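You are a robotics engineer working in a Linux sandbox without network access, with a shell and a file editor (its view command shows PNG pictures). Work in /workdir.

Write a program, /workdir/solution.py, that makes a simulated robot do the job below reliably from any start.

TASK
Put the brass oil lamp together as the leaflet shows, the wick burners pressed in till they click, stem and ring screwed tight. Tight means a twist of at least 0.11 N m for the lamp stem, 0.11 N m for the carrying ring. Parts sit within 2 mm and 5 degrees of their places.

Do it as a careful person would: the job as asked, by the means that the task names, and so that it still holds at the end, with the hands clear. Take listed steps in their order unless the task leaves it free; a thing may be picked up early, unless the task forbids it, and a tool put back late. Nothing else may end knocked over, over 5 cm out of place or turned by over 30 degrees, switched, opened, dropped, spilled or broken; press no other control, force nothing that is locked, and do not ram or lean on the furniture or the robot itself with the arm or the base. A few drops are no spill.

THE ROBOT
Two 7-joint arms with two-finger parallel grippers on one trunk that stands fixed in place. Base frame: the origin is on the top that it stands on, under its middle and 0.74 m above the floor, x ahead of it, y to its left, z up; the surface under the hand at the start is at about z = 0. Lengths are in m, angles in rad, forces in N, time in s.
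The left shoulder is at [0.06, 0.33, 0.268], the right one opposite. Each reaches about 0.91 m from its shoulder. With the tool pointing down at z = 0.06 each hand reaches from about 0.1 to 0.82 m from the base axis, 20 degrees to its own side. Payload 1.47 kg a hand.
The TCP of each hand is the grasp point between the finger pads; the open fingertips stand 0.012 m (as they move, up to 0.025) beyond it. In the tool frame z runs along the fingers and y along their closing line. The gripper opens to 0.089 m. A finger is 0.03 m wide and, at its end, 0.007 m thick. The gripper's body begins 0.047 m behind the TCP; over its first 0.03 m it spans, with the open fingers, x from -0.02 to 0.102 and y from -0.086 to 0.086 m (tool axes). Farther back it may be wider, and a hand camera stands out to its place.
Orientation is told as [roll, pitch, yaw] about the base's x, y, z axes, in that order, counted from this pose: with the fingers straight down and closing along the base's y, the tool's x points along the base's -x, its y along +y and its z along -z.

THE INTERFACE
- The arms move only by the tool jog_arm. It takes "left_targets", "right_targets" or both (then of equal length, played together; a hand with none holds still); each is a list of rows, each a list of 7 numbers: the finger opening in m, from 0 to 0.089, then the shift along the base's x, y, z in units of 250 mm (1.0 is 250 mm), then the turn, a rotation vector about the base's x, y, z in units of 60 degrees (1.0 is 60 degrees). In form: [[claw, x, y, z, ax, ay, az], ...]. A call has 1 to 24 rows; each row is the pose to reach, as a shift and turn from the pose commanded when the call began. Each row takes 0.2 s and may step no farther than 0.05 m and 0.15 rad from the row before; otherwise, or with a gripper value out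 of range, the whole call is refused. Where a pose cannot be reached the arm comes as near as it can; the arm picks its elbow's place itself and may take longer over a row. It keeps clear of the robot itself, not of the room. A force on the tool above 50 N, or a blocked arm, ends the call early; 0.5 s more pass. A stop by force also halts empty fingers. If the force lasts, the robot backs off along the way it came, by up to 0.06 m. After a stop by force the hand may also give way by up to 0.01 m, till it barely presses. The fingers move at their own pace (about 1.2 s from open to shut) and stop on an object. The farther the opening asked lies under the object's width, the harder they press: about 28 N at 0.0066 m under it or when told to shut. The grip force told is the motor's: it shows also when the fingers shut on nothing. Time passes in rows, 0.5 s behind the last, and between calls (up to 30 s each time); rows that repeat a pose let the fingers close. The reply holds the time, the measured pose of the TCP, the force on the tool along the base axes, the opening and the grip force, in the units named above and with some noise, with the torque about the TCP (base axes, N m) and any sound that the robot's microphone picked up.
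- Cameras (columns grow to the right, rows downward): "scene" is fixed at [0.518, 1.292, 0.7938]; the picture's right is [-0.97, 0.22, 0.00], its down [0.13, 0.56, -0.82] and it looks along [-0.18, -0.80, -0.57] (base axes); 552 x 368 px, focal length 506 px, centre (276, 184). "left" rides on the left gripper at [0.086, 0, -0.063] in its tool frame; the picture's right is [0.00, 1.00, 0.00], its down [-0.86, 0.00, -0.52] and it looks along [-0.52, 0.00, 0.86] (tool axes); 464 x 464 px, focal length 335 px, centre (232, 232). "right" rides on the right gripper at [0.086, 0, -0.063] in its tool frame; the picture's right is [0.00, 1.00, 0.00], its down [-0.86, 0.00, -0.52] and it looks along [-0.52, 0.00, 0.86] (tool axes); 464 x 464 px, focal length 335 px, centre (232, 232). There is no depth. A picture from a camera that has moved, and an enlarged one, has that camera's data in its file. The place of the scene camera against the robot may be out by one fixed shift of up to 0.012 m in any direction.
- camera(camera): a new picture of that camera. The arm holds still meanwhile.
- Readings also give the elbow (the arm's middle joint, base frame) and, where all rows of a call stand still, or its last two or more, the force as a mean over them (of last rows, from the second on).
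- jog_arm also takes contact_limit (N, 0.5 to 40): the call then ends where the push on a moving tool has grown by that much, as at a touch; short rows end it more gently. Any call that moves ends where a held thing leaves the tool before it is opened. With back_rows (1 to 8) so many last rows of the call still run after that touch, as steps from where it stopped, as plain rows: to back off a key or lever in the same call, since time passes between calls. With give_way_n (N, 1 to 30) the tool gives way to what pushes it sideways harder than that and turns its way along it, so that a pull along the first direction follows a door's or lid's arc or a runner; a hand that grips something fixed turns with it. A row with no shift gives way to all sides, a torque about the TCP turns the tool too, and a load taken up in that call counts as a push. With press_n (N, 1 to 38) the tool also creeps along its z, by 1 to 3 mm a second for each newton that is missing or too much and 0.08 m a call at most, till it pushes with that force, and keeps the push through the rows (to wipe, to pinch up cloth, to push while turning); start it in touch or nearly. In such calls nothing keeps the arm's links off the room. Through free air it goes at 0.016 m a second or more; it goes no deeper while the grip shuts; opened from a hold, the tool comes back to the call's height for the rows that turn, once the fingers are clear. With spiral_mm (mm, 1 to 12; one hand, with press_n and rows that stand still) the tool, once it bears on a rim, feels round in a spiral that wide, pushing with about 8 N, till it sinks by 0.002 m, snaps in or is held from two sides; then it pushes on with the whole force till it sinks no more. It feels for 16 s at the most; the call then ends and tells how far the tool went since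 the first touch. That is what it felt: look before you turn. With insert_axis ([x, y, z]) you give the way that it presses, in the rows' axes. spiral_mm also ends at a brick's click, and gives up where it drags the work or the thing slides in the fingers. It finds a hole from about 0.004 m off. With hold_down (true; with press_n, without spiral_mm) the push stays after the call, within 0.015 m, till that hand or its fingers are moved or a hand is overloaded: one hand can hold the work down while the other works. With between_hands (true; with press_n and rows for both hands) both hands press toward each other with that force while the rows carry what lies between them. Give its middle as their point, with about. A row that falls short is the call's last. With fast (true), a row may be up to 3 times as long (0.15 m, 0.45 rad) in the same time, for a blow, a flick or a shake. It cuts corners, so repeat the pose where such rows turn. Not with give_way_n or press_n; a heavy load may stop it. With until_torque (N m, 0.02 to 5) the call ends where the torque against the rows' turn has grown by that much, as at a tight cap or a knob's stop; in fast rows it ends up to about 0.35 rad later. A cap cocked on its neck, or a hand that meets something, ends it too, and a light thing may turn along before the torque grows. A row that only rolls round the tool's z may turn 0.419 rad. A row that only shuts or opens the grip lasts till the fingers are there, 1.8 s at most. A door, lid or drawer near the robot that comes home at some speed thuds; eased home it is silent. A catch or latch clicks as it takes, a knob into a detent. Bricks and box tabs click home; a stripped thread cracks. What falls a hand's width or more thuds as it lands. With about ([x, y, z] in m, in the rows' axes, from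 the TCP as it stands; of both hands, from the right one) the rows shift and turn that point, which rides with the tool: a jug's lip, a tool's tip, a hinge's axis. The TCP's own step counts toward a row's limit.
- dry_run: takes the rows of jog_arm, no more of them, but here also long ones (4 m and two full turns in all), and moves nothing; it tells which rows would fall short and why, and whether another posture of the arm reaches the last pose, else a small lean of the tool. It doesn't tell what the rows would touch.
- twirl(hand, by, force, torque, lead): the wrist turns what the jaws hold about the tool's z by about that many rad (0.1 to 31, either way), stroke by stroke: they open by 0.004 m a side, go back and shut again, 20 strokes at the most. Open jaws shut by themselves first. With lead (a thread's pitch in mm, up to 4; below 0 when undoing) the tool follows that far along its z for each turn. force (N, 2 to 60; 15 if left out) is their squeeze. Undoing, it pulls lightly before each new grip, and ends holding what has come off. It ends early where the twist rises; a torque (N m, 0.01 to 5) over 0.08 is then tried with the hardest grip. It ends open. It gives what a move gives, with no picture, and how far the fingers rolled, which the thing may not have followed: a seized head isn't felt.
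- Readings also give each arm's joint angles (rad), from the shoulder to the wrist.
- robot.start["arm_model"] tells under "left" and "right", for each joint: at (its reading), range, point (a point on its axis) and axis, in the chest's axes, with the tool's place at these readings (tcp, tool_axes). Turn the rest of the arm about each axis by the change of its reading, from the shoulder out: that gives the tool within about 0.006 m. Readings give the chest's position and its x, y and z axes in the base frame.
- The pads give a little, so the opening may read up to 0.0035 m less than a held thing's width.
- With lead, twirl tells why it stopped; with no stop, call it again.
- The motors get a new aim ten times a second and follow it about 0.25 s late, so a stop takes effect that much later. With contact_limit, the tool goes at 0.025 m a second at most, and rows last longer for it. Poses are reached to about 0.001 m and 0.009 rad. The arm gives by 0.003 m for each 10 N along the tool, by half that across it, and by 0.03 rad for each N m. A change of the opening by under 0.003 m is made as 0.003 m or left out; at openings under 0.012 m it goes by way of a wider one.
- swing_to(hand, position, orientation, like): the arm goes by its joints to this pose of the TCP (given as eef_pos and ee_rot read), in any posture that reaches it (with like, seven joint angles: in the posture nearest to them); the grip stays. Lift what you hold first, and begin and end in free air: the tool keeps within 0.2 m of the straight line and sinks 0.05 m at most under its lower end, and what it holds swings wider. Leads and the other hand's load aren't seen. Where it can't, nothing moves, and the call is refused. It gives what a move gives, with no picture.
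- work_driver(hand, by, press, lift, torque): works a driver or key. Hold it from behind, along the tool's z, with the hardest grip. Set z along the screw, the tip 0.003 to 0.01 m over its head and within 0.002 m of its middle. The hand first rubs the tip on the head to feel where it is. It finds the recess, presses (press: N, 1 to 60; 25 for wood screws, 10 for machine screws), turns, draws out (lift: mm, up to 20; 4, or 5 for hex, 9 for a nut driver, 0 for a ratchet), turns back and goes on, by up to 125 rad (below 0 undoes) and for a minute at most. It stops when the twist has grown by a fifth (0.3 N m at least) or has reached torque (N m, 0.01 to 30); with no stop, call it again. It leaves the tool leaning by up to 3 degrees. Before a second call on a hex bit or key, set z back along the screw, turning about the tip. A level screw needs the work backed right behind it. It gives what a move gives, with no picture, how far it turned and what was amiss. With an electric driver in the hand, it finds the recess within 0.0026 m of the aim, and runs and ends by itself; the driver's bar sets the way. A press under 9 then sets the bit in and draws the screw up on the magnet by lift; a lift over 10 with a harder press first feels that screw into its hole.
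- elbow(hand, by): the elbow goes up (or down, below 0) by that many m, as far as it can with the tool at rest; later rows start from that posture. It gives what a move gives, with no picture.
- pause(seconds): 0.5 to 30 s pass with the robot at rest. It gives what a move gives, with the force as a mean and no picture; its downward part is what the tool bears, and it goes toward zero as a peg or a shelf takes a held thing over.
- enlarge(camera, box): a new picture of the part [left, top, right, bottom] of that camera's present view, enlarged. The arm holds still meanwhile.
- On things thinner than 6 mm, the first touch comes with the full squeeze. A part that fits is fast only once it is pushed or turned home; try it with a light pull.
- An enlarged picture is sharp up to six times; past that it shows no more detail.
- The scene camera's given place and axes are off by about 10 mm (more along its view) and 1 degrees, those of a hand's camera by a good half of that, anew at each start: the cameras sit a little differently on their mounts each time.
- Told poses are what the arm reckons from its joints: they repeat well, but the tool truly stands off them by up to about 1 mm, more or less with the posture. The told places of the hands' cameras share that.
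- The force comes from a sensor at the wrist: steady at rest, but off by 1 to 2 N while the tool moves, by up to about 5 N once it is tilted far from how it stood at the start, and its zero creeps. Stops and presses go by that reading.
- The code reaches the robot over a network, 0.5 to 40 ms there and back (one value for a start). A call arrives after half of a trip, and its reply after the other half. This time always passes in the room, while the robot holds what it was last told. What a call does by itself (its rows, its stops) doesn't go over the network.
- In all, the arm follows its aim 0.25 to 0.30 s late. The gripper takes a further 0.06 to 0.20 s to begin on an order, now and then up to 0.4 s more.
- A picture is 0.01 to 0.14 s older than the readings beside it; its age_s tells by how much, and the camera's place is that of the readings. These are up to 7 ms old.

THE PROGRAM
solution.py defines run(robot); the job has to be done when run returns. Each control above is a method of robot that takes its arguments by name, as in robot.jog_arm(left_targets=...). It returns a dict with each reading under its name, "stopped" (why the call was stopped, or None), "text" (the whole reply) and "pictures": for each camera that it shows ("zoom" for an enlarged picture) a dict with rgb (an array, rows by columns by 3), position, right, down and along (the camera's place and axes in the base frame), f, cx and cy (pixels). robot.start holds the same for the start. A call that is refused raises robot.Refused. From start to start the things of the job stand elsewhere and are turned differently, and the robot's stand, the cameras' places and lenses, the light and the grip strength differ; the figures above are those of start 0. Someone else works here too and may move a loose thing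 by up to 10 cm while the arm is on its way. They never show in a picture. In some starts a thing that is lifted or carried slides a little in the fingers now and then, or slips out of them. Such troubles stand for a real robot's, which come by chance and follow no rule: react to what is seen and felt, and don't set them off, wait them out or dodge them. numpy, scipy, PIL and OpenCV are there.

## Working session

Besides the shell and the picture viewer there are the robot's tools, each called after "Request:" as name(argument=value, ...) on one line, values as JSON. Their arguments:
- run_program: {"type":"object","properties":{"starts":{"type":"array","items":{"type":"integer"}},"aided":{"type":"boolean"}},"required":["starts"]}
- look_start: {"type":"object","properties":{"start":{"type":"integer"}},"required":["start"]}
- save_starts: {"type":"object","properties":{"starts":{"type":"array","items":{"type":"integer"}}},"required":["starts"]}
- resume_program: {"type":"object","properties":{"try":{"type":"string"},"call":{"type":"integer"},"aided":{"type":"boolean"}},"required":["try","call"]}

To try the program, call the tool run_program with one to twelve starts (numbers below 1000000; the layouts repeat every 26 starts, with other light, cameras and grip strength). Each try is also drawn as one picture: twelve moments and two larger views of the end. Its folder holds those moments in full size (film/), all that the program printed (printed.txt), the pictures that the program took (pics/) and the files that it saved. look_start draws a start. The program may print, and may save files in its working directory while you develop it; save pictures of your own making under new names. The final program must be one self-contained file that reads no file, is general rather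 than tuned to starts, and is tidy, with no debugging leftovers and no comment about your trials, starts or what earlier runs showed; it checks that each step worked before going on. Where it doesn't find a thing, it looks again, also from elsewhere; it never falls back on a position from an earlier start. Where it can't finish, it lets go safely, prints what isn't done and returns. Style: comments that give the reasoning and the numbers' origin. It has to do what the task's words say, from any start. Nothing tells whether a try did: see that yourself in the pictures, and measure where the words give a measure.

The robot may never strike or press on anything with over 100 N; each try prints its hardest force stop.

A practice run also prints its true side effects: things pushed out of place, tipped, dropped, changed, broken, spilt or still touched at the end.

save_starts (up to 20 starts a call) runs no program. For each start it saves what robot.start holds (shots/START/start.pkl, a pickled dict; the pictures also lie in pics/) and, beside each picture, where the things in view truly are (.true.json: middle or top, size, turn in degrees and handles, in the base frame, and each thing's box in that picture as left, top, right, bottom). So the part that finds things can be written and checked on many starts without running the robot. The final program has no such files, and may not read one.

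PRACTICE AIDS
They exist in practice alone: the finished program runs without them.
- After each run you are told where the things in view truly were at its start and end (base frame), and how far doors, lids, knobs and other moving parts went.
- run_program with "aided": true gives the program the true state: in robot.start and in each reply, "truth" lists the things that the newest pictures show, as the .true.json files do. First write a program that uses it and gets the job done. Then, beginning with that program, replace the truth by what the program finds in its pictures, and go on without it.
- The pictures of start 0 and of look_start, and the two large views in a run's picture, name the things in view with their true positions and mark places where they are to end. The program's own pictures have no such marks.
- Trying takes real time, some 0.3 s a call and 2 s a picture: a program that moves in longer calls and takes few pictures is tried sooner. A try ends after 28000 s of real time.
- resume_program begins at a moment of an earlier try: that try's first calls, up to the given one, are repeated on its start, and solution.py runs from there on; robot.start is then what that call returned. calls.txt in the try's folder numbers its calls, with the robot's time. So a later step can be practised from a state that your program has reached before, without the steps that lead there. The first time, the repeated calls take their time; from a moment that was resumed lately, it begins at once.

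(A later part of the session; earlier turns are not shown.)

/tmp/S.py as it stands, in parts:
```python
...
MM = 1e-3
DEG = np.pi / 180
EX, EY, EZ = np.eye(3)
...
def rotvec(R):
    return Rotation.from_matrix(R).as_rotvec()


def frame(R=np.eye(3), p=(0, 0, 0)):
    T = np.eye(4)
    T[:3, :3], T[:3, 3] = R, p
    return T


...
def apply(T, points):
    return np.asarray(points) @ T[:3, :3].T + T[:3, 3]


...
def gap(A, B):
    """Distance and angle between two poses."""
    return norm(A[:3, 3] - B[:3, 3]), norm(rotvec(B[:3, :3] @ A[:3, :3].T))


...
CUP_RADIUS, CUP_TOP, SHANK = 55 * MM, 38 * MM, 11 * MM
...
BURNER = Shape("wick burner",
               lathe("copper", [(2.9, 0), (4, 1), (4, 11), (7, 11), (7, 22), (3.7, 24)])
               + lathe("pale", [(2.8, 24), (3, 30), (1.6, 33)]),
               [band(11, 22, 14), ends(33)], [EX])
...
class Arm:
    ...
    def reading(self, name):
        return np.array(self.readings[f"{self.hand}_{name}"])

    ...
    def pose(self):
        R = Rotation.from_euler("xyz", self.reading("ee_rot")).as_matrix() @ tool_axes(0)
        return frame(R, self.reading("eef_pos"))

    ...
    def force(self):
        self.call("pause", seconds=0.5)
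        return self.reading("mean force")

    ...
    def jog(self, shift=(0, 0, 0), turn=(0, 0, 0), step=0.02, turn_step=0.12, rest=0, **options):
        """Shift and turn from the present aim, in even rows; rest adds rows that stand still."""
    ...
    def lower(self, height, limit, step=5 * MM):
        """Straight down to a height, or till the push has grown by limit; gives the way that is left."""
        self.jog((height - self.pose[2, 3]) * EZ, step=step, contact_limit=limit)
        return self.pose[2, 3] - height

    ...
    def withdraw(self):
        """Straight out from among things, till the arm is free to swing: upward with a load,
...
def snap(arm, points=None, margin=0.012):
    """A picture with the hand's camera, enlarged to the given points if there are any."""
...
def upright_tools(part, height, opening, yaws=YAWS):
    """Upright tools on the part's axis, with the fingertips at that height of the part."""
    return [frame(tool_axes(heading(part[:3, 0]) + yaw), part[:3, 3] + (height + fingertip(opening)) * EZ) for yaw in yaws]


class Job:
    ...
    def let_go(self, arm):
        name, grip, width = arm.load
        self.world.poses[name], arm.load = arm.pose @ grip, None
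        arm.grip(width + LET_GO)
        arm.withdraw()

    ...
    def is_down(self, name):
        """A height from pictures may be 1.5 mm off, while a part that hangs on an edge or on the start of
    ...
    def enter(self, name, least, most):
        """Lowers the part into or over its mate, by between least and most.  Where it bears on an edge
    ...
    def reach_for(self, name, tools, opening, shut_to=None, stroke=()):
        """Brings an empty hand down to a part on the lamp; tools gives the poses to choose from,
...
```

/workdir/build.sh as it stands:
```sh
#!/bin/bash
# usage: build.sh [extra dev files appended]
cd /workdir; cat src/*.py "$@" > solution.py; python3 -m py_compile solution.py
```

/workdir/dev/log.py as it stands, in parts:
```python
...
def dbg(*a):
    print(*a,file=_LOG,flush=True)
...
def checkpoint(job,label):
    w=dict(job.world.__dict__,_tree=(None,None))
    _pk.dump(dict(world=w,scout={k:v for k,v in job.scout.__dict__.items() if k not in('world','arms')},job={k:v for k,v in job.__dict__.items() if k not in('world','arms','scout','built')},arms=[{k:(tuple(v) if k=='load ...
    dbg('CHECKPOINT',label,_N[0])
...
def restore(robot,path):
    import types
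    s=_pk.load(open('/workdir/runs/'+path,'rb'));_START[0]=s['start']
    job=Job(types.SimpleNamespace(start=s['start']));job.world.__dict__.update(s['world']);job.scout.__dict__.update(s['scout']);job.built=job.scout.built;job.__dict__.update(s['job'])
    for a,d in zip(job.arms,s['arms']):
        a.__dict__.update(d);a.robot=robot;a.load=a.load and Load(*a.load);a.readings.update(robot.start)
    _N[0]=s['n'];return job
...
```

```bash
cd /workdir && cat dev/log.py dev/full.py lr.sh && ls runs/033_start61 | head -40
```

```text
# ---- dev logging
import time as _t
np.set_printoptions(precision=4,suppress=True,linewidth=200)
_LOG=open('log.txt','w');_N=[0];_T0=_t.time()
def dbg(*a):
    print(*a,file=_LOG,flush=True)
_print=print
def print(*a,**k):
    _print(*a,**k)
    if 'file' not in k: _print('>>',*a,file=_LOG,flush=True)
_call=Arm.call;SW=[]
_STD=('mean force','clock','eef_pos','ee_rot','ft_force','moment','grip_width','finger_force','joint angles','elbow','chest ','joints allow')
def _lcall(self,control,**a):
    _N[0]+=1
    s={k:(v if not k.endswith('targets') else f"{len(v)}x w{v[-1][0]:.3f} {np.round(np.array(v[-1][1:4])*250,1)} {np.round(np.array(v[-1][4:])*60,1)}") for k,v in a.items() if k not in('like','position','orientation','hand','box','camera')}
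    q0=self.q;c0=self.readings['clock']
    try:
        r=_call(self,control,**a)
        if control in('swing_to','jog_arm','elbow'): SW.append(dict(n=_N[0],control=control,hand=self.hand,q0=q0,like=np.array(a.get('like',0)),q1=self.q,oq=self.other.q,w=self.width,dt=self.readings['clock']-c0,stopped=r['stopped']))
    except Exception as e:
        SW.append(dict(n=_N[0],control=control,hand=self.hand,q0=q0,like=np.array(a.get('like',0)),q1=None,oq=self.other.q,w=self.width,why=str(e)))
        dbg(_N[0],self.hand[0],control,'REFUSED',e,np.array(a.get('like',0)),self.q);_N[0]-=1;raise
    ex=[l for l in r['text'].split('\n') if not any(k in l.split(':')[0] for k in _STD)]
    ex=[l.replace('the force on the tool changed by as much as was asked','CONTACT').replace('; the commanded pose is now the measured one','') for l in ex]
    if control in('camera','enlarge'): dbg(f"#{_N[0]} {self.hand[0]} {control}");return r
    dq=f" dq{np.abs(self.q-a['like']).max():.2f}" if 'like' in a else ''
    dbg(f"#{_N[0]} t{self.readings['clock']:.0f}/{_t.time()-_T0:.0f} {self.hand[0]} {control}",*[v if k.endswith('targets') else f"{k}={np.round(v,3)}" for k,v in s.items()],'->',np.round(self.reading('eef_pos')*1000,1),'F',self.reading('ft_force'),'M',self.reading('moment'),f"w{self.width*1000:.1f}/{self.reading('finger_force'):.0f}N{dq}",*ex)
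    return r
Arm.call=_lcall
_cwd=Arm.check_way_down
def _lcwd(s,by): _N[0]+=1;_cwd(s,by)
Arm.check_way_down=_lcwd
def truth(robot,name=None):
    out={}
    for c in('scene','left','right'):
        _N[0]+=1
        for t in robot.camera(camera=c).get('truth',[]): out[t['name'],tuple(t['centre'])]=t
    o=[t for t in out.values() if name is None or t['name'] in name]
    dbg('TRUTH',[(t['name'],t['centre'],t['yaw'],t['tilt']) for t in o])
    return o
import pickle as _pk
_pinit=Picture.__init__;RAW=[]
def _lpinit(self,data,arm):
    _pinit(self,data,arm)
    self.raw=dict(rgb=np.array(data['rgb'],np.uint8),f=self.f,centre=self.centre,told=self.told,hand=arm.hand,tool=arm.pose,opening=arm.width,q=arm.q,n=_N[0],opose=arm.other.pose,owidth=arm.other.width,mount=arm.mount,white=arm.white,
                  robot_balls=np.vstack([POST,arm.body()[:len(ARM_BALLS)],arm.other.body()]),truth=arm.readings.get('truth'))
    RAW.append(self.raw)
Picture.__init__=_lpinit
import sys as _sys,traceback as _tb
def _wrap(owner,name,show):
    f=getattr(owner,name) if owner else globals()[name]
    def g(*a,**k):
        t0=_t.process_time();r=f(*a,**k);dbg('  ::',name,show(r,*a),f'[{_t.process_time()-t0:.0f}s]');return r
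    if owner: setattr(owner,name,g)
    else: globals()[name]=g
def _ps(T): return f"{np.round(T[:3,3]*1e3,1)} lean{lean(T)/DEG:.1f} yaw{heading(T[:3,0])/DEG:.1f}"
def _fs(f): return f"q{f.quality:.2f} {np.array(list(f.support.values()))} {_ps(f.pose)}"
def _plan(p,g,T,*a):
    n=g.name
    if not p: return n+' NONE'
    A=T@inv(p.grip);G=p.goal@inv(p.grip);h=[x for x in KIT[n].holds if x.width==p.width][0]
    return f"{n} c{p.cost:.1f} {p.arm.hand[0]} w{p.width*1e3:.0f} pitch {np.arcsin(A[2,0])/DEG:.0f}>{np.arcsin(G[2,0].clip(-1,1))/DEG:.0f} roll {np.arcsin(A[2,1])/DEG:.0f} {np.round(apply(p.grip,h.centre)[::2]*1e3)}"
_wrap(Grips,'plan',_plan)
_wrap(None,'recognise',lambda f,n,*a:n+' '+_fs(f))
FITS=[]
def _fg(f,sh,g,pics,*a):
    FITS.append(dict(name=sh.name,pose=f.pose,guess=g[0],others=f.others,stiffness=f.stiffness,pics=[p.raw['n'] for p in pics]));return f'F{len(FITS)-1} '+sh.name+' '+_fs(f)+f' moved {np.round(f.moved[:3]*1e3,1)} {np.round(f.moved[3:]/DEG,1)}'
_wrap(None,'first_good',_fg)
_wrap(Scout,'measure',lambda T,s,*a:_ps(T)+' lamp '+_ps(s.world.poses[a[4]]))
_wrap(Job,'inspect',lambda h,*a:f'{h*1e3:.1f} mm high')
def checkpoint(job,label):
    w=dict(job.world.__dict__,_tree=(None,None))
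    _pk.dump(dict(world=w,scout={k:v for k,v in job.scout.__dict__.items() if k not in('world','arms')},job={k:v for k,v in job.__dict__.items() if k not in('world','arms','scout','built')},arms=[{k:(tuple(v) if k=='load' and v else v) for k,v in a.__dict__.items() if k in('asked','at_work','load','parkings','mount','white','camera','f','size')} for a in job.arms],start={k:v for k,v in _START[0].items()},n=_N[0],readings={k:v for k,v in job.arms[0].readings.items() if k!='pictures'}),open(f'state_{_N[0]}.pkl','wb'))
    dbg('CHECKPOINT',label,_N[0])
_START=[None]
def restore(robot,path):
    import types
    s=_pk.load(open('/workdir/runs/'+path,'rb'));_START[0]=s['start']
    job=Job(types.SimpleNamespace(start=s['start']));job.world.__dict__.update(s['world']);job.scout.__dict__.update(s['scout']);job.built=job.scout.built;job.__dict__.update(s['job'])
    for a,d in zip(job.arms,s['arms']):
        a.__dict__.update(d);a.robot=robot;a.load=a.load and Load(*a.load);a.readings.update(robot.start)
    _N[0]=s['n'];return job
def guarded(f):
    def run(robot):
        _START[0]=dict(robot.start)
        try: f(robot)
        except Exception: dbg(_tb.format_exc());_print('FAILED',_tb.format_exc()[-200:])
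        finally: _pk.dump((_START[0]['arm_model'],_START[0]['chest position'],SW),open('swings.pkl','wb'));_pk.dump(RAW,open('raw.pkl','wb'));_pk.dump(FITS,open('fits.pkl','wb'))
    return run
def surveyed(robot):
    """A job with the stored survey of this start (0..25)."""
    LAY=_pk.load(open('/workdir/dev/layouts.pkl','rb'))
    s=min(LAY,key=lambda s:sum(norm(np.subtract(LAY[s]['start'][h+'_joint angles'],robot.start[h+'_joint angles'])) for h in HANDS));L=LAY[s]
    job=Job(robot);w=job.world;w.poses,w.leaflet,w.boards,w.top,w.wall=L['poses'],L['leaflet'],L['boards'],L['top'],L['wall']
    f=L['furniture'];w.furniture=np.vstack([w.stand_points,f[cKDTree(w.stand_points).query(f)[0]>0.006]])
    for a,c in zip(job.arms,L['cams']): a.mount,a.white=c;a.jog((0.38-a.pose[2,3])*EZ,step=.03)
    for a in job.arms: a.choose_parkings()
    dbg('layout',s);return job,s
_mount=Job.persist;_CK=[0]
def _lmount(self,name,step,*a):
    if _CK[0]!=_N[0]: _CK[0]=_N[0];checkpoint(self,'before '+step.__name__+' '+name)
    _mount(self,name,step,*a)
Job.persist=_lmount
_fh=Job.free_hands
def _lfh(self):
    _fh(self);checkpoint(self,'freed')
Job.free_hands=_lfh
run=guarded(run)
#!/bin/bash
# lr.sh RUN FROMCALL TOCALL: full log between call numbers
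cd /workdir; awk -v a=$2 -v b=$3 '/^#/{n=substr($1,2)+0} n>=a&&n<=b' runs/$1/log.txt | sed -e 's/ jog_arm//; s/contact_limit/cl/; s/\[ \+/[/g; s/ \+/ /g; s/ \]/]/g; s/\[-\?0\. -\?0\. -\?0\.\]/0/g; s/\/[0-9]* \([lr]\) / \1 /; s/stopped in row \([0-9]*\) ([a-z]* hand): /STOP\1 /; s/:: first_good//; s/ M \[[^]]*\]//; s/seconds=0.5//' | grep -v "${4:-XXXX}" | cut -c1-170
calls.txt
film
film.png
fits.pkl
log.txt
pics
printed.txt
raw.pkl
solution.py
state_1083.pkl
state_1198.pkl
state_1315.pkl
state_1452.pkl
state_184.pkl
state_221.pkl
state_262.pkl
state_340.pkl
state_477.pkl
state_582.pkl
state_65.pkl
state_736.pkl
state_837.pkl
state_939.pkl
swings.pkl
```

```bash
cd /workdir && for s in 52 55 59 68 61 56; do echo == $s; grep -E "3x w0.0(09|10) \[ ?-?0\. +-?0\. +-1.5\]" runs/033_start$s/log.txt | sed -e 's/ jog_arm 3x w0.0.. \[[^]]*\] \[[^]]*\]//; s/ M \[[^]]*\]//; s/ \+/ /g; s/t[0-9]*\/[0-9]* //' | cut -c1-120; done | head -120
```

```text
== 52
#364 r -> [344.1 174.6 192.8] F [-0.2 -0.2 1.7] w9.5/0N
#365 r -> [344.4 174.7 192.5] F [-0.7 -1.4 4.8] w9.5/0N
#366 r -> [344.5 174.4 192.6] F [-0.5 -1.1 6.2] w9.5/0N
#367 r -> [344.6 174.9 192.5] F [-0.7 -2.5 7.9] w10.1/1N
#368 r -> [344.8 174.9 192.3] F [-0.9 -2.9 10.5] w10.1/1N
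#369 r -> [344.9 175.2 192. ] F [-1.1 -3.1 11.9] w10.1/1N
#370 r -> [345.1 175.2 191.9] F [-1.6 -4.5 13.8] w10.1/0N
#371 r -> [345.3 175.1 191.8] F [-1.3 -3.7 15.8] w10.5/1N
#372 r -> [345.8 175.3 191.6] F [-2.5 -6.3 18. ] w10.5/1N
#373 r -> [345.8 175.3 191.5] F [-1.5 -5.6 19. ] w10.5/1N
#374 r -> [346. 175.2 191.5] F [-2.1 -7. 21.8] w10.5/1N
#375 r -> [346.2 175.2 191.4] F [-2.4 -7.7 23.4] w10.5/1N
#376 r -> [346.5 175. 191.4] F [-2.9 -9. 26.4] w10.5/2N
#377 r -> [346.7 175. 191.4] F [ -2.8 -10.2 28.1] w10.5/2N
#378 r -> [347.3 174.9 191.3] F [ -3.5 -11.6 30.9] w10.9/2N
#379 r -> [347.8 174.5 190.4] F [ -3.8 -12.8 31.2] w10.9/2N heard: snap
#444 l -> [316.5 265.3 192.8] F [-0.3 0.2 2.4] w9.5/0N
#445 l -> [316.6 265.2 192.6] F [-0.8 0.5 4.4] w9.5/0N
#446 l -> [316.9 264.7 192.3] F [-1.8 2.3 8.4] w10.1/1N
#447 l -> [317. 265.2 192. ] F [-1.4 1.5 10.1] w10.5/1N
#448 l -> [317. 265. 191.9] F [-1.9 2.4 12.1] w10.5/2N
#449 l -> [317.3 265. 191.7] F [-4. 4. 16.7] w10.5/2N
#450 l -> [317.8 265.1 191.7] F [-4.8 4.8 18.6] w10.9/2N
#451 l -> [318.2 265.4 190.8] F [-4.5 2.7 19.1] w13.3/0N heard: snap
#542 l -> [409. 242.6 192.6] F [0.1 0.2 2.4] w9.5/0N
#543 l -> [409.4 242.7 192.2] F [-0.2 -0.1 5.9] w9.5/0N
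#544 l -> [409.7 242.8 192.2] F [-0.9 -0.2 8.1] w9.5/0N
#545 l -> [410. 242.3 192.1] F [-2.3 -0.2 10.1] w10.1/1N
#546 l -> [410.1 242.3 191.9] F [-2.9 -0.1 12. ] w10.1/1N
#547 l -> [410.3 242.4 191.7] F [-3.4 -0.4 15.3] w10.1/0N
#548 l -> [410.6 242.3 191.5] F [-4.2 -0.6 17.5] w10.1/1N
#549 l -> [410.9 241.7 191.5] F [-4.3 0. 19.2] w10.1/1N
#550 l -> [410.9 241.7 191.3] F [-5.8 -1.8 21.7] w10.5/2N heard: snap
== 55
#323 l -> [297.1 307.5 192.7] F [ 1.2 -0.7 2.3] w9.6/0N
#324 l -> [297.5 307.3 192.4] F [ 0.9 -0.8 4.2] w9.6/1N
#325 l -> [297.7 307.4 191.9] F [ 0.8 -1. 7.7] w9.9/0N
#326 l -> [298.2 307.6 191.8] F [ 0.3 -0.7 9.6] w9.9/0N
#327 l -> [298.7 307.5 191.7] F [ 0.3 -0.7 11.8] w9.9/0N
#328 l -> [298.8 307.3 190.7] F [-0.1 -0.9 13.5] w10.4/1N heard: snap
#387 l -> [298.8 403.4 193.2] F [0.5 0.2 2.1] w9.1/0N
#388 l -> [299. 403.5 192.4] F [0.1 0.3 4.3] w9.6/1N
#389 l -> [298.8 403.3 192.3] F [0.8 0.6 5.6] w9.6/0N
#390 l -> [299.3 404. 192. ] F [ 0.1 -0.1 9.4] w9.6/0N
#391 l -> [299.8 403.7 192. ] F [-0.3 -0.4 11.6] w9.6/0N
#392 l -> [300. 403.7 191.8] F [-0.4 -1.2 13.8] w9.6/1N
#393 l -> [300. 403.3 190.8] F [-0.9 -2.5 16.2] w9.6/1N heard: snap
#458 l -> [215.1 355. 192.8] F [-0.1 0.1 2.7] w9.6/0N
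#459 l -> [215. 355. 192.5] F [-0.8 0. 4.6] w9.6/0N
#460 l -> [215.3 355.2 192.2] F [-2.3 0. 8.4] w9.6/0N
#461 l -> [215.4 354.7 192. ] F [-3.1 0.2 10.7] w9.9/1N
#462 l -> [215. 355.4 191.9] F [-2.4 -0.2 12.4] w9.9/1N
#463 l -> [215.3 355. 191.8] F [-4.3 0.1 14.8] w10.4/1N
#464 l -> [215.9 355.3 191.4] F [-6.3 0.5 18.7] w10.4/2N
#465 l -> [215.3 355.1 190.6] F [-5.7 -0.3 19.5] w10.4/2N heard: snap
== 59
#331 r -> [242. 172.7 192.8] F [ 0.5 -0.6 3.1] w9.6/0N
#332 r -> [242.3 173. 192.5] F [ 0.7 -1.9 6.4] w9.9/1N
#333 r -> [242.2 172.8 191.8] F [ 0.8 -1.8 7.8] w9.9/1N
#334 r -> [242.7 173.7 192. ] F [ 0.3 -2.1 9.5] w10.6/1N
#335 r -> [243. 173.8 191.9] F [ 0.7 -3.4 11.6] w10.6/1N
#336 r -> [243.5 173.9 191.6] F [ 1.3 -4.3 14.9] w10.6/0N
#337 r -> [243.6 173.9 191.5] F [ 1.1 -4.9 16.5] w10.6/1N
#338 r -> [244.3 173.7 190.6] F [ 1.5 -6.5 19.3] w10.9/1N heard: snap
#392 l -> [267.5 265. 193. ] F [-0.1 0.3 1.4] w9.2/0N
#393 l -> [267.5 264.5 192.7] F [0.4 0.7 3.8] w9.6/1N
#394 l -> [267.8 264.6 192.5] F [0. 0.3 5.9] w9.6/1N
#395 l -> [268.1 264.4 192.2] F [0. 0.6 9.5] w9.6/0N
#396 l -> [268.5 264.4 192.1] F [-0.7 -0.2 11.3] w9.6/0N
#397 l -> [269.1 264.1 191.9] F [-1.1 -0.4 13.6] w9.9/1N
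#398 l -> [269.5 263.7 191.6] F [-0.5 0.7 16.8] w9.9/0N
#399 l -> [269.2 263.4 190.6] F [-1.5 -0.7 17.8] w9.9/1N heard: snap
#455 r -> [174.7 239.7 193. ] F [ 0.2 -0.3 2.5] w9.2/0N
#456 r -> [174.5 240. 192.7] F [-0.1 -0.4 3.9] w9.6/0N
#457 r -> [174.6 240.4 192.6] F [-0.5 -0.4 6.5] w9.6/0N
#458 r -> [174.7 240.8 192.5] F [-0.4 -0.5 7.9] w9.6/0N
#459 r -> [174.9 241.1 192.4] F [-0.4 -0.6 9.3] w9.6/0N
#460 r -> [174.8 241.9 192. ] F [ 0.1 -1.1 11.4] w9.6/0N
#461 r -> [175. 242.1 191.9] F [-0.4 -0.8 12.7] w9.6/0N
#462 r -> [175.2 242.6 191.9] F [-0.6 -0.9 13.8] w9.9/0N
#463 r -> [175.4 242.9 191.7] F [-0.4 -0.6 16. ] w9.9/0N
#464 r -> [175.8 243.4 191.4] F [ 0. -0.6 17.1] w9.9/0N
#465 r -> [175.2 244. 190.8] F [-0.7 -0.9 18.8] w10.6/2N heard: snap
== 68
#348 r -> [ 188.7 -120.1 192.7] F [1. 0.1 2.5] w9.2/0N
#349 r -> [ 188.9 -120.3 192.7] F [0.9 0.4 4.5] w9.2/0N
#350 r -> [ 189.2 -119.6 192.1] F [ 1.4 -0.2 6.7] w9.2/0N
#351 r -> [ 189.7 -119.1 192.1] F [ 1.1 -1.5 11.1] w9.6/1N
#352 r -> [ 189.8 -119.1 192. ] F [ 0.8 -0.5 12.2] w9.6/0N
#353 r -> [ 189.8 -118.7 191.9] F [ 0.6 -3.3 14.8] w9.6/0N
#354 r -> [ 190. -118.6 191.7] F [ 0.8 -2.4 17.7] w9.6/0N
#355 r -> [ 190.3 -118.6 191.4] F [-0.3 -4.4 20.5] w10.0/0N
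#356 r -> [ 190.6 -118.5 191.3] F [-0.4 -5.4 22.5] w10.0/0N
#357 r -> [ 190.7 -118.3 190.5] F [ 0.4 -7.5 25.1] w10.0/1N heard: snap
#422 l -> [ 238.6 -203.1 192.5] F [-0.7 -0.3 2. ] w8.8/0N
#423 l -> [ 238.6 -203.6 192.6] F [-0.8 -0.2 3.9] w9.2/0N
#424 l -> [ 238.5 -203.3 192.4] F [-0.5 -0.1 5.2] w9.2/0N
#425 l -> [ 238.9 -203.8 192.2] F [-0.9 0.3 8.2] w9.2/0N
#426 l -> [ 238.6 -204.3 191.8] F [-0.8 0.5 9.6] w9.2/1N
#427 l -> [ 238.6 -204.3 191.8] F [-0.7 0.2 10.9] w9.2/0N
#428 l -> [ 238.5 -204.8 191.5] F [-1. 0.8 13.8] w9.6/1N
#429 l -> [ 238.2 -205.6 191.4] F [-1.5 1.1 15.6] w9.6/1N
#430 l -> [ 237.7 -206. 190.7] F [-3.1 1.8 17.4] w9.6/1N heard: snap
#490 l -> [ 142.3 -203.4 192.7] F [-0.9 0. 2.8] w8.8/0N
#491 l -> [ 142.2 -203.3 192.3] F [-1.1 -0.1 4.9] w9.2/0N
#492 l -> [ 142.2 -204.3 192.1] F [-0.9 0.5 7.7] w9.2/1N
#493 l -> [ 142.4 -204.7 192. ] F [-1. 0.5 9.4] w9.2/1N
#494 l -> [ 142. -204.2 191.9] F [-0.9 0.1 10.6] w9.2/0N
#495 l -> [ 142.3 -205.3 191.9] F [-0.6 0.9 13.8] w9.2/0N
#496 l -> [ 142.3 -205.6 191.8] F [-0.3 0.9 15.2] w9.6/1N
#497 l -> [ 142.6 -205.9 191.5] F [-0.7 0.9 18. ] w9.6/0N
#498 l -> [ 142.8 -206.4 191.4] F [-0.6 1.1 19.5] w9.6/0N
#499 l -> [ 142.8 -206.8 191.3] F [ 0.4 1.4 20.8] w9.6/1N
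#500 l -> [ 143.5 -206.9 190.2] F [ 0.7 1.5 22.8] w10.0/2N heard: snap
== 61
#331 l -> [264.5 201.1 192.8] F [1. 0.1 1.4] w9.9/0N
#332 l -> [264.7 201.4 192.2] F [1. 0.1 4.1] w10.5/0N
#333 l -> [264.8 201.4 192.1] F [1. 0.1 6.1] w10.5/0N
#334 l -> [265.4 201.1 191.9] F [0.5 1.3 7.9] w10.5/0N
```

```bash
cd /workdir && sed -n 150,212p src/30_arm.py
```

```text
    taken by the other hand.  With shut_to they cover the fingers' way to that opening."""
    inner, half = (opening if shut_to is None else shut_to) / 2, opening / 2
    tip, short = max(fingertip(opening), fingertip(2 * inner)), fingertip(opening)
    finger = [[(-0.015, inner, short - 0.041), (0.015, half + 0.007, tip)],
              [(-0.009, inner + 0.007, short - 0.041), (0.009, half + 0.015, tip - 0.009)],
              [(-0.014, inner + 0.003, short - 0.055), (0.014, half + 0.024, tip - 0.040)],
              [(-0.014, 0.008 + 0.4 * inner, -0.078), (0.014, min(half + 0.053, 0.087), tip - 0.053)]]
    other = [[(a[0], -b[1], a[2]), (b[0], -a[1], b[2])] for a, b in finger]
    body = [[(-0.024, -0.053, -0.080), (0.024, 0.053, -0.047)],
            [(-0.039, -0.053, -0.160), (0.039, 0.053, -0.080)],
            [(-0.057, -0.030, -0.121), (-0.030, 0.030, -0.081)],   # the box opposite the camera
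            [(0.075, -0.014, -0.100), (0.112, 0.014, -0.064)],     # the camera
            [(0.035, -0.006, -0.135), (0.080, 0.006, -0.090)]]     # its bracket
    return np.array(finger + other + body)


def box_corners(box):
    return np.array(list(itertools.product(*box.T)))


def box_distance(boxes, points):
    """Least distance of the points from the boxes; below 0 inside."""
    if not len(points):
        return 1.0
    out = np.maximum(boxes[:, None, 0] - points, points - boxes[:, None, 1])
    return (norm(np.maximum(out, 0)) + np.minimum(out.max(-1), 0)).min()


def box_entry(box, eye, rays):
    """How far along each ray from the eye the box begins, in ray lengths; infinite for a miss."""
    ends = (box - eye)[:, None] / np.where(np.abs(rays) < 1e-9, 1e-9, rays)
    enter, leave = ends.min(0).max(1), ends.max(0).min(1)
    return np.where((enter < leave) & (enter > 0), enter, np.inf)


def hand_balls(opening):
    """A coarser cover of the gripper, for travel: (x, y, z, radius) in the tool frame."""
    half = opening / 2
    fingers = [(0, s * y, z, r) for s in (-1, 1) for y, z, r in
               ((half + 0.004, 0.008, 0.021), (half + 0.01, -0.02, 0.02), (half + 0.027, -0.05, 0.024))]
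    body = [(0, y, z, r) for y in (-0.022, 0.022) for z, r in ((-0.075, 0.038), (-0.125, 0.044))]
    return np.array(fingers + body + [(-0.035, 0, -0.1, 0.036), (0.094, 0, -0.082, 0.024), (0.06, 0, -0.11, 0.02)])


def guard_balls(opening):
    """The wider cover that the robot keeps off its own body, to about 8 mm, as probed with dry_run."""
    fingers = [(0, s * y, z, r) for s in (-1, 1) for y, z, r in ((opening / 2 + 0.02, -0.003, 0.042), (0.07, -0.033, 0.04))]
    return np.array(fingers + [(-0.005, 0, -0.096, 0.069), (0.086, 0, -0.096, 0.048)])


def riding(T, balls):
    """The balls moved by each of n sets of poses (n x 1 or n x one for each ball): n x balls x 4."""
    centres = (T[..., :3, :3] * balls[:, None, :3]).sum(-1) + T[..., :3, 3]
    return np.concatenate([centres, np.broadcast_to(balls[:, 3:], centres[..., :1].shape)], -1)


def ball_gaps(sets, others):
    """Least gap between each of n sets of balls and other balls (the same for all, or n sets)."""
    a, b = sets[..., :3], others[..., :3]
    squares = (a ** 2).sum(-1)[..., None] + (b ** 2).sum(-1)[..., None, :] - 2 * a @ b.swapaxes(-1, -2)
    return (np.sqrt(np.maximum(squares, 0)) - sets[..., 3:] - others[..., None, :, 3]).min((-1, -2))
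```

```bash
cd /workdir && grep CHECKPOINT runs/033_start61/log.txt | head -6; grep CHECKPOINT runs/033_start52/log.txt; ./lr.sh 033_start61 322 341; cat dev/full.py; cat dev/ed.py; sed -n 138,150p src/30_arm.py
```

```text
CHECKPOINT before clear_of_lamp font 65
CHECKPOINT before thread_on bead 184
CHECKPOINT before thread_on font 221
CHECKPOINT before press_in burner 1 262
CHECKPOINT freed 340
CHECKPOINT freed 477
CHECKPOINT before clear_of_lamp font 61
CHECKPOINT before clear_of_lamp burner 3 87
CHECKPOINT before thread_on bead 212
CHECKPOINT before thread_on font 256
CHECKPOINT before press_in burner 1 301
CHECKPOINT before press_in burner 2 385
CHECKPOINT before press_in burner 3 466
CHECKPOINT before thread_on lid 556
CHECKPOINT before set_shield shield 597
CHECKPOINT before screw_on_ring ring 639
CHECKPOINT before check_shield shield 797
CHECKPOINT freed 805
#322 t530 r swing_to -> [65.8 -35.4 286.8] F [0.2 1.1 0.7] w20.8/0N dq0.02
#323 t532 r swing_to -> [176.6 68.6 207.8] F [-0.2 0.7 -0.4] w20.8/0N dq0.01
#324 t534 r swing_to -> [148.6 165.2 247.7] F [0.2 0.2 -0.7] w20.8/0N dq0.01
#325 r enlarge
  F22 oil font q0.98 [197 201] [237.8 249.5 117.5] lean0.3 yaw149.3 moved [-0.5 0.4 -0.5] [-0.2 0.2 -0.3] [0s]
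  F23 wick burner q0.91 [232 96] [264.6 201.1 146.4] lean0.3 yaw122.6 moved [-0.5 -0.3 0.5] [0.2 -0.1 -3.6] [0s]
 :: measure [264.1 201.3 146.2] lean0.6 yaw118.9 lamp [237. 249.4 118.] lean0.3 yaw149.3 [1s]
 :: inspect 1.1 mm high [1s]
#326 t536 l 2x w0.009 [-1. 0.4 -24.9] [0.2 0.2 -7.4] cl=4 -> [263.8 201.5 222.5] F [0.8 0.2 0.2] w9.9/0N
#328 t539 l 9x w0.009 [-0. -0. -24.4] 0 cl=4 -> [264.3 201.4 198.8] F [0.9 0.2 0.3] w9.9/0N
#329 t540 l pause  -> [264.3 201.3 199.] F [1. 0.3 0.2] w9.9/0N
#330 t542 l 9x w0.009 [-0. -0. -7.] 0 cl=2 -> [264.4 201.2 193.2] F [0.8 0.3 0.4] w9.9/0N STOP9 CONTACT; the commanded pose now lies on the row's line, as far along as th
#331 t543 l 3x w0.009 [-0. -0. -1.5] 0 -> [264.5 201.1 192.8] F [1. 0.1 1.4] w9.9/0N
#332 t544 l 3x w0.009 [-0. -0. -1.5] 0 -> [264.7 201.4 192.2] F [1. 0.1 4.1] w10.5/0N
#333 t546 l 3x w0.009 [-0. -0. -1.5] 0 -> [264.8 201.4 192.1] F [1. 0.1 6.1] w10.5/0N
#334 t547 l 3x w0.009 [-0. -0. -1.5] 0 -> [265.4 201.1 191.9] F [0.5 1.3 7.9] w10.5/0N
#335 t548 l 3x w0.009 [-0. -0. -1.5] 0 -> [265.5 200.8 191.7] F [-0.5 2.4 11.7] w10.9/1N
#336 t550 l 3x w0.009 [-0. -0. -1.5] 0 -> [266.3 200.7 191.6] F [1.6 1.4 11.] w13.9/0N
#337 t551 l 3x w0.009 [-0. -0. -1.5] 0 -> [264.2 201.9 183.] F [0.8 0.3 0.6] w13.6/18N
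#338 t554 l 14x w0.009 [0. 0. 40.] 0 -> [264.2 201.8 223.] F [0.8 0.1 -0.1] w13.6/19N
#339 t555 l 1x w0.009 [-0. -0. 10.] 0 -> [264.3 201.3 232.7] F [0.8 0.1 0.] w13.6/18N
>> burner 1: the wick burner has not clicked home
#340 t556 l 2x w0.024 0 0 -> [264.3 201.3 232.6] F [0.9 0.2 0.] w23.6/0N
CHECKPOINT freed 340
#341 t558 l swing_to -> [265.3 184.7 286.6] F [1. 0.2 0.4] w23.6/0N dq0.05
_mount=Job.persist;_CK=[0]
def _lmount(self,name,step,*a):
    if _CK[0]!=_N[0]: _CK[0]=_N[0];checkpoint(self,'before '+step.__name__+' '+name)
    _mount(self,name,step,*a)
Job.persist=_lmount
_fh=Job.free_hands
def _lfh(self):
    _fh(self);checkpoint(self,'freed')
Job.free_hands=_lfh
run=guarded(run)
def sub(p,*pairs):
    import glob
    p=glob.glob('/workdir/src/'+p+'*')[0] if p.isdigit() else p
    s=open(p).read()
    for a,b in zip(pairs[::2],pairs[1::2]):
        if isinstance(a,tuple):
            i=s.index(a[0]);j=s.index(a[1],i) if a[1] else len(s);s=s[:i]+b+s[j:];continue
        assert s.count(a)==1,(p,a,s.count(a))
        s=s.replace(a,b)
    open(p,'w').write(s)
        least = np.linalg.svd(self.jacobian(self.links(q)), compute_uv=False)[:, -1]
        return np.hypot(np.maximum(0, 0.4 - self.slack(q)) / 0.3, np.maximum(0, 0.09 - least) / 0.05)


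def fingertip(opening):
    """How far the fingertips stand beyond the TCP: they swing on 55 mm links, from 12 mm
    when open to 25 mm at most."""
    return np.sqrt(0.055 ** 2 - (opening / 2 - 0.009) ** 2) - 0.030


def hand_boxes(opening, shut_to=None):
    """The gripper as boxes (low corner, high corner) in the tool frame, measured from pictures
    taken by the other hand.  With shut_to they cover the fingers' way to that opening."""
```

```bash
cd /workdir && grep -n -E "CHECKPOINT|>>|REFUSED" runs/033_start64/log.txt | cut -c1-260 | head -50
```

```text
72:CHECKPOINT before clear_of_lamp font 70
211:CHECKPOINT before thread_on bead 191
254:>> bead: the glazed bead is not as expected
256:CHECKPOINT freed 224
301:CHECKPOINT before thread_on font 259
362:CHECKPOINT before press_in burner 1 310
437:CHECKPOINT before press_in burner 2 374
460:396 r swing_to REFUSED the right arm refused swing_to: it found no way there; nothing moved [ 1.7834  0.6441 -0.5551  1.5613 -1.2671  1.0111  1.9796] [ 1.215  0.571  0.326  1.381 -0.941  1.566 -1.089]
512:CHECKPOINT before press_in burner 3 437
536:449 r swing_to REFUSED the right arm refused swing_to: it found no way there; nothing moved [ 0.5139  0.5702  0.9865  2.2046 -2.6239  0.3756  2.2039] [ 0.244  0.391  0.895  2.059 -2.548 -0.675  2.744]
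538:450 r swing_to REFUSED the right arm refused swing_to: it found no way there; nothing moved [ 0.5139  0.5702  0.9865  2.2046 -2.6239  0.3756  2.2039] [ 0.374  0.483  0.948  2.133 -2.595 -0.147  2.485]
540:451 r swing_to REFUSED the right arm refused swing_to: it found no way there; nothing moved [ 0.5139  0.5702  0.9865  2.2046 -2.6239  0.3756  2.2039] [ 0.386  0.559  1.018  2.189 -2.532  0.143  2.231]
542:452 r swing_to REFUSED the right arm refused swing_to: it found no way there; nothing moved [ 0.5139  0.5702  0.9865  2.2046 -2.6239  0.3756  2.2039] [ 0.398  0.604  1.052  2.211 -2.541  0.29   2.145]
543:452 r swing_to REFUSED the right arm refused swing_to: it found no way there; nothing moved [ 0.5139  0.5702  0.9865  2.2046 -2.6239  0.3756  2.2039] [ 0.398  0.604  1.052  2.211 -2.541  0.29   2.145]
544:452 r swing_to REFUSED the right arm refused swing_to: it found no way there; nothing moved [ 0.5139  0.5702  0.9865  2.2046 -2.6239  0.3756  2.2039] [ 0.398  0.604  1.052  2.211 -2.541  0.29   2.145]
545:452 r swing_to REFUSED the right arm refused swing_to: it found no way there; nothing moved [ 0.5139  0.5702  0.9865  2.2046 -2.6239  0.3756  2.2039] [ 0.398  0.604  1.052  2.211 -2.541  0.29   2.145]
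546:>> burner 3: the right arm cannot go there
547:CHECKPOINT freed 451
571:463 r swing_to REFUSED the right arm refused swing_to: it found no way there; nothing moved [ 0.8623  0.4074  0.6527  2.1634 -2.8216  0.2835  2.5946] [ 0.838 -0.417  0.024  2.382 -2.662  0.276  0.829]
573:464 r swing_to REFUSED the right arm refused swing_to: it found no way there; nothing moved [ 0.8623  0.4074  0.6527  2.1634 -2.8216  0.2835  2.5946] [ 0.866 -0.005  0.325  2.274 -2.745  0.283  1.719]
575:465 r swing_to REFUSED the right arm refused swing_to: it found no way there; nothing moved [ 0.8623  0.4074  0.6527  2.1634 -2.8216  0.2835  2.5946] [ 0.899  0.197  0.457  2.224 -2.775  0.29   2.159]
577:466 r swing_to REFUSED the right arm refused swing_to: it found no way there; nothing moved [ 0.8623  0.4074  0.6527  2.1634 -2.8216  0.2835  2.5946] [ 0.815  0.311  0.62   2.201 -2.78   0.297  2.34 ]
579:467 r swing_to REFUSED the right arm refused swing_to: it found no way there; nothing moved [ 0.8623  0.4074  0.6527  2.1634 -2.8216  0.2835  2.5946] [ 0.792  0.37   0.682  2.187 -2.784  0.297  2.433]
581:468 r swing_to REFUSED the right arm refused swing_to: it found no way there; nothing moved [ 0.8623  0.4074  0.6527  2.1634 -2.8216  0.2835  2.5946] [ 0.754  0.412  0.74   2.182 -2.765  0.307  2.443]
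582:468 r swing_to REFUSED the right arm refused swing_to: it found no way there; nothing moved [ 0.8623  0.4074  0.6527  2.1634 -2.8216  0.2835  2.5946] [ 0.754  0.412  0.74   2.182 -2.765  0.307  2.443]
583:468 r swing_to REFUSED the right arm refused swing_to: it found no way there; nothing moved [ 0.8082  0.4097  0.6963  2.1727 -2.7933  0.2952  2.5188] [ 0.754  0.412  0.74   2.182 -2.765  0.307  2.443]
584:468 r swing_to REFUSED the right arm refused swing_to: it found no way there; nothing moved [ 0.8623  0.4074  0.6527  2.1634 -2.8216  0.2835  2.5946] [ 0.754  0.412  0.74   2.182 -2.765  0.307  2.443]
585:468 r swing_to REFUSED the right arm refused swing_to: it found no way there; nothing moved [ 0.8082  0.4097  0.6963  2.1727 -2.7933  0.2952  2.5188] [ 0.754  0.412  0.74   2.182 -2.765  0.307  2.443]
586:468 r swing_to REFUSED the right arm refused swing_to: it found no way there; nothing moved [ 0.8623  0.4074  0.6527  2.1634 -2.8216  0.2835  2.5946] [ 0.754  0.412  0.74   2.182 -2.765  0.307  2.443]
587:468 r swing_to REFUSED the right arm refused swing_to: it found no way there; nothing moved [ 0.8082  0.4097  0.6963  2.1727 -2.7933  0.2952  2.5188] [ 0.754  0.412  0.74   2.182 -2.765  0.307  2.443]
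588:>> burner 3: the right arm cannot go there
590:CHECKPOINT freed 468
613:479 r swing_to REFUSED the right arm refused swing_to: it found no way there; nothing moved [ 0.1206  1.3112  1.397   2.3301 -2.4509  0.8336  1.3803] [-0.194  0.393  1.719  2.164 -0.166  1.466  0.675]
615:480 r swing_to REFUSED the right arm refused swing_to: it found no way there; nothing moved [ 0.1206  1.3112  1.397   2.3301 -2.4509  0.8336  1.3803] [-0.037  0.794  1.538  2.251 -1.271  1.098  1.016]
617:481 r swing_to REFUSED the right arm refused swing_to: it found no way there; nothing moved [ 0.1206  1.3112  1.397   2.3301 -2.4509  0.8336  1.3803] [ 0.047  1.005  1.45   2.29  -1.843  0.927  1.211]
619:482 r swing_to REFUSED the right arm refused swing_to: it found no way there; nothing moved [ 0.1206  1.3112  1.397   2.3301 -2.4509  0.8336  1.3803] [ 0.087  1.131  1.414  2.307 -2.142  0.853  1.307]
621:483 r swing_to REFUSED the right arm refused swing_to: it found no way there; nothing moved [ 0.1206  1.3112  1.397   2.3301 -2.4509  0.8336  1.3803] [ 0.108  1.203  1.401  2.318 -2.292  0.833  1.36 ]
623:484 r swing_to REFUSED the right arm refused swing_to: it found no way there; nothing moved [ 0.1206  1.3112  1.397   2.3301 -2.4509  0.8336  1.3803] [ 0.117  1.244  1.396  2.321 -2.37   0.826  1.377]
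624:484 r swing_to REFUSED the right arm refused swing_to: it found no way there; nothing moved [ 0.1206  1.3112  1.397   2.3301 -2.4509  0.8336  1.3803] [ 0.117  1.244  1.396  2.321 -2.37   0.826  1.377]
626:485 r swing_to REFUSED the right arm refused swing_to: it found no way there; nothing moved [ 0.1206  1.3112  1.397   2.3301 -2.4509  0.8336  1.3803] [ 0.117  1.244  1.396  2.325 -2.372  0.827  1.381]
627:485 r swing_to REFUSED the right arm refused swing_to: it found no way there; nothing moved [ 0.1206  1.3112  1.397   2.3301 -2.4509  0.8336  1.3803] [ 0.117  1.244  1.396  2.325 -2.372  0.827  1.381]
628:>> burner 3: the right arm cannot go there
630:CHECKPOINT freed 485
677:516 r swing_to REFUSED the right arm refused swing_to: it found no way there; nothing moved [ 0.5101  0.5726  0.9902  2.2056 -2.6224  0.377   2.1996] [ 0.62   0.295  0.654  2.208 -2.508  0.403  2.143]
679:517 r swing_to REFUSED the right arm refused swing_to: it found no way there; nothing moved [ 0.5101  0.5726  0.9902  2.2056 -2.6224  0.377   2.1996] [ 0.525  0.449  0.866  2.217 -2.543  0.412  2.133]
681:518 r swing_to REFUSED the right arm refused swing_to: it found no way there; nothing moved [ 0.5101  0.5726  0.9902  2.2056 -2.6224  0.377   2.1996] [ 0.482  0.529  0.963  2.22  -2.569  0.408  2.129]
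682:518 r swing_to REFUSED the right arm refused swing_to: it found no way there; nothing moved [ 0.5101  0.5726  0.9902  2.2056 -2.6224  0.377   2.1996] [ 0.482  0.529  0.963  2.22  -2.569  0.408  2.129]
683:518 r swing_to REFUSED the right arm refused swing_to: it found no way there; nothing moved [ 0.5101  0.5726  0.9902  2.2056 -2.6224  0.377   2.1996] [ 0.482  0.529  0.963  2.22  -2.569  0.408  2.129]
684:518 r swing_to REFUSED the right arm refused swing_to: it found no way there; nothing moved [ 0.5101  0.5726  0.9902  2.2056 -2.6224  0.377   2.1996] [ 0.482  0.529  0.963  2.22  -2.569  0.408  2.129]
685:>> burner 3: the right arm cannot go there
```

```bash
cd /workdir && cat > dev/e9.py <<'EOF'
@guarded
def run(robot):
    job=restore(robot,'033_start52/state_301.pkl')
    for name,off,gain in (("burner 1",0,0.3),("burner 2",3.5*MM,0.3)):
        job.let_go(job.enter(name, SHANK - 4 * MM, SHANK)[0])
        checkpoint(job,'placed')
        arm = job.reach_for(name, lambda burner: [T@frame(p=(0,off,0)) for T in upright_tools(burner, 0.036, 0)], 0)
        free, clicks = arm.force(), arm.clicks
        arm.lower(arm.pose[2, 3] - 14 * MM, 2, 0.8 * MM)
        P=apply(job.world.poses[name],BURNER.sparse)
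        snap(arm.other,P,0.012)
        touch = arm.pose;push=np.zeros(3)
        for _ in range(30):
            arm.jog(push*(gain,gain,0)*MM-1.5 * MM * EZ, rest=2)
            push = arm.reading("mean force") - free
            dbg('   rot',rotvec(arm.pose[:3,:3]@touch[:3,:3].T)/DEG)
            if push[2] > 40 or gap(arm.pose, touch)[0] > 8 * MM:
                break
        snap(arm.other,P,0.012)
        arm.jog(0.04 * EZ, step=3 * MM)
        arm.withdraw()
        job.is_down(name);job.built.append(name)
EOF
./build.sh dev/log.py dev/e9.py
```

```text
(no output)
```

Request:
resume_program(try="033_start52", call=301)

```text
start 52: the program ran to its end; ended at 716 s after 138 calls; force stops 0; side effects: lamp burner is still touched; picture: runs/035_start52/film.png
truly, at the start (base frame, m): lamp foot middle [0.357, 0.227, 0.026], turned -168.0 degrees; glazed bead middle [0.336, 0.41, 0.016], turned -163.0 degrees; oil font middle [0.274, -0.008, 0.023], turned -44.0 degrees; font lid middle [0.602, 0.316, 0.015], turned 62.0 degrees; light shield middle [0.311, 0.548, 0.02], turned 49.0 degrees; lamp stem middle [0.562, 0.407, 0.113], turned -135.0 degrees; wick burner middle [0.174, 0.233, 0.007], turned 62.0 degrees; wick burner middle [0.111, 0.183, 0.007], turned -103.0 degrees; wick burner middle [0.047, 0.116, 0.007], turned -46.0 degrees; carrying ring middle [0.178, 0.291, 0.006], turned -25.0 degrees; leaflet middle [0.597, 0.074, 0.133], turned -129.0 degrees
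truly, at the end (base frame, m): lamp foot middle [0.357, 0.227, 0.026], turned -168.0 degrees; glazed bead middle [0.357, 0.227, 0.102], turned 157.0 degrees; oil font middle [0.371, 0.231, 0.143], turned 106.0 degrees; font lid middle [0.602, 0.316, 0.015], turned 62.0 degrees; light shield middle [0.311, 0.548, 0.02], turned 49.0 degrees; lamp stem middle [0.357, 0.227, 0.143], turned 173.0 degrees; wick burner middle [0.317, 0.266, 0.189], turned -1.0 degrees; wick burner middle [0.344, 0.173, 0.161], turned 179.0 degrees; wick burner middle [0.047, 0.116, 0.007], turned -46.0 degrees; carrying ring middle [0.178, 0.291, 0.006], turned -25.0 degrees; leaflet middle [0.597, 0.074, 0.133], turned -129.0 degrees
FAILED r
                           ~^^^^^^^^
  File "solution.py", line 1914, in measure
    raise Misplaced(f"the {shape.name} is not as expected")
<run_path>.Misplaced: the wick burner is not as expected
```

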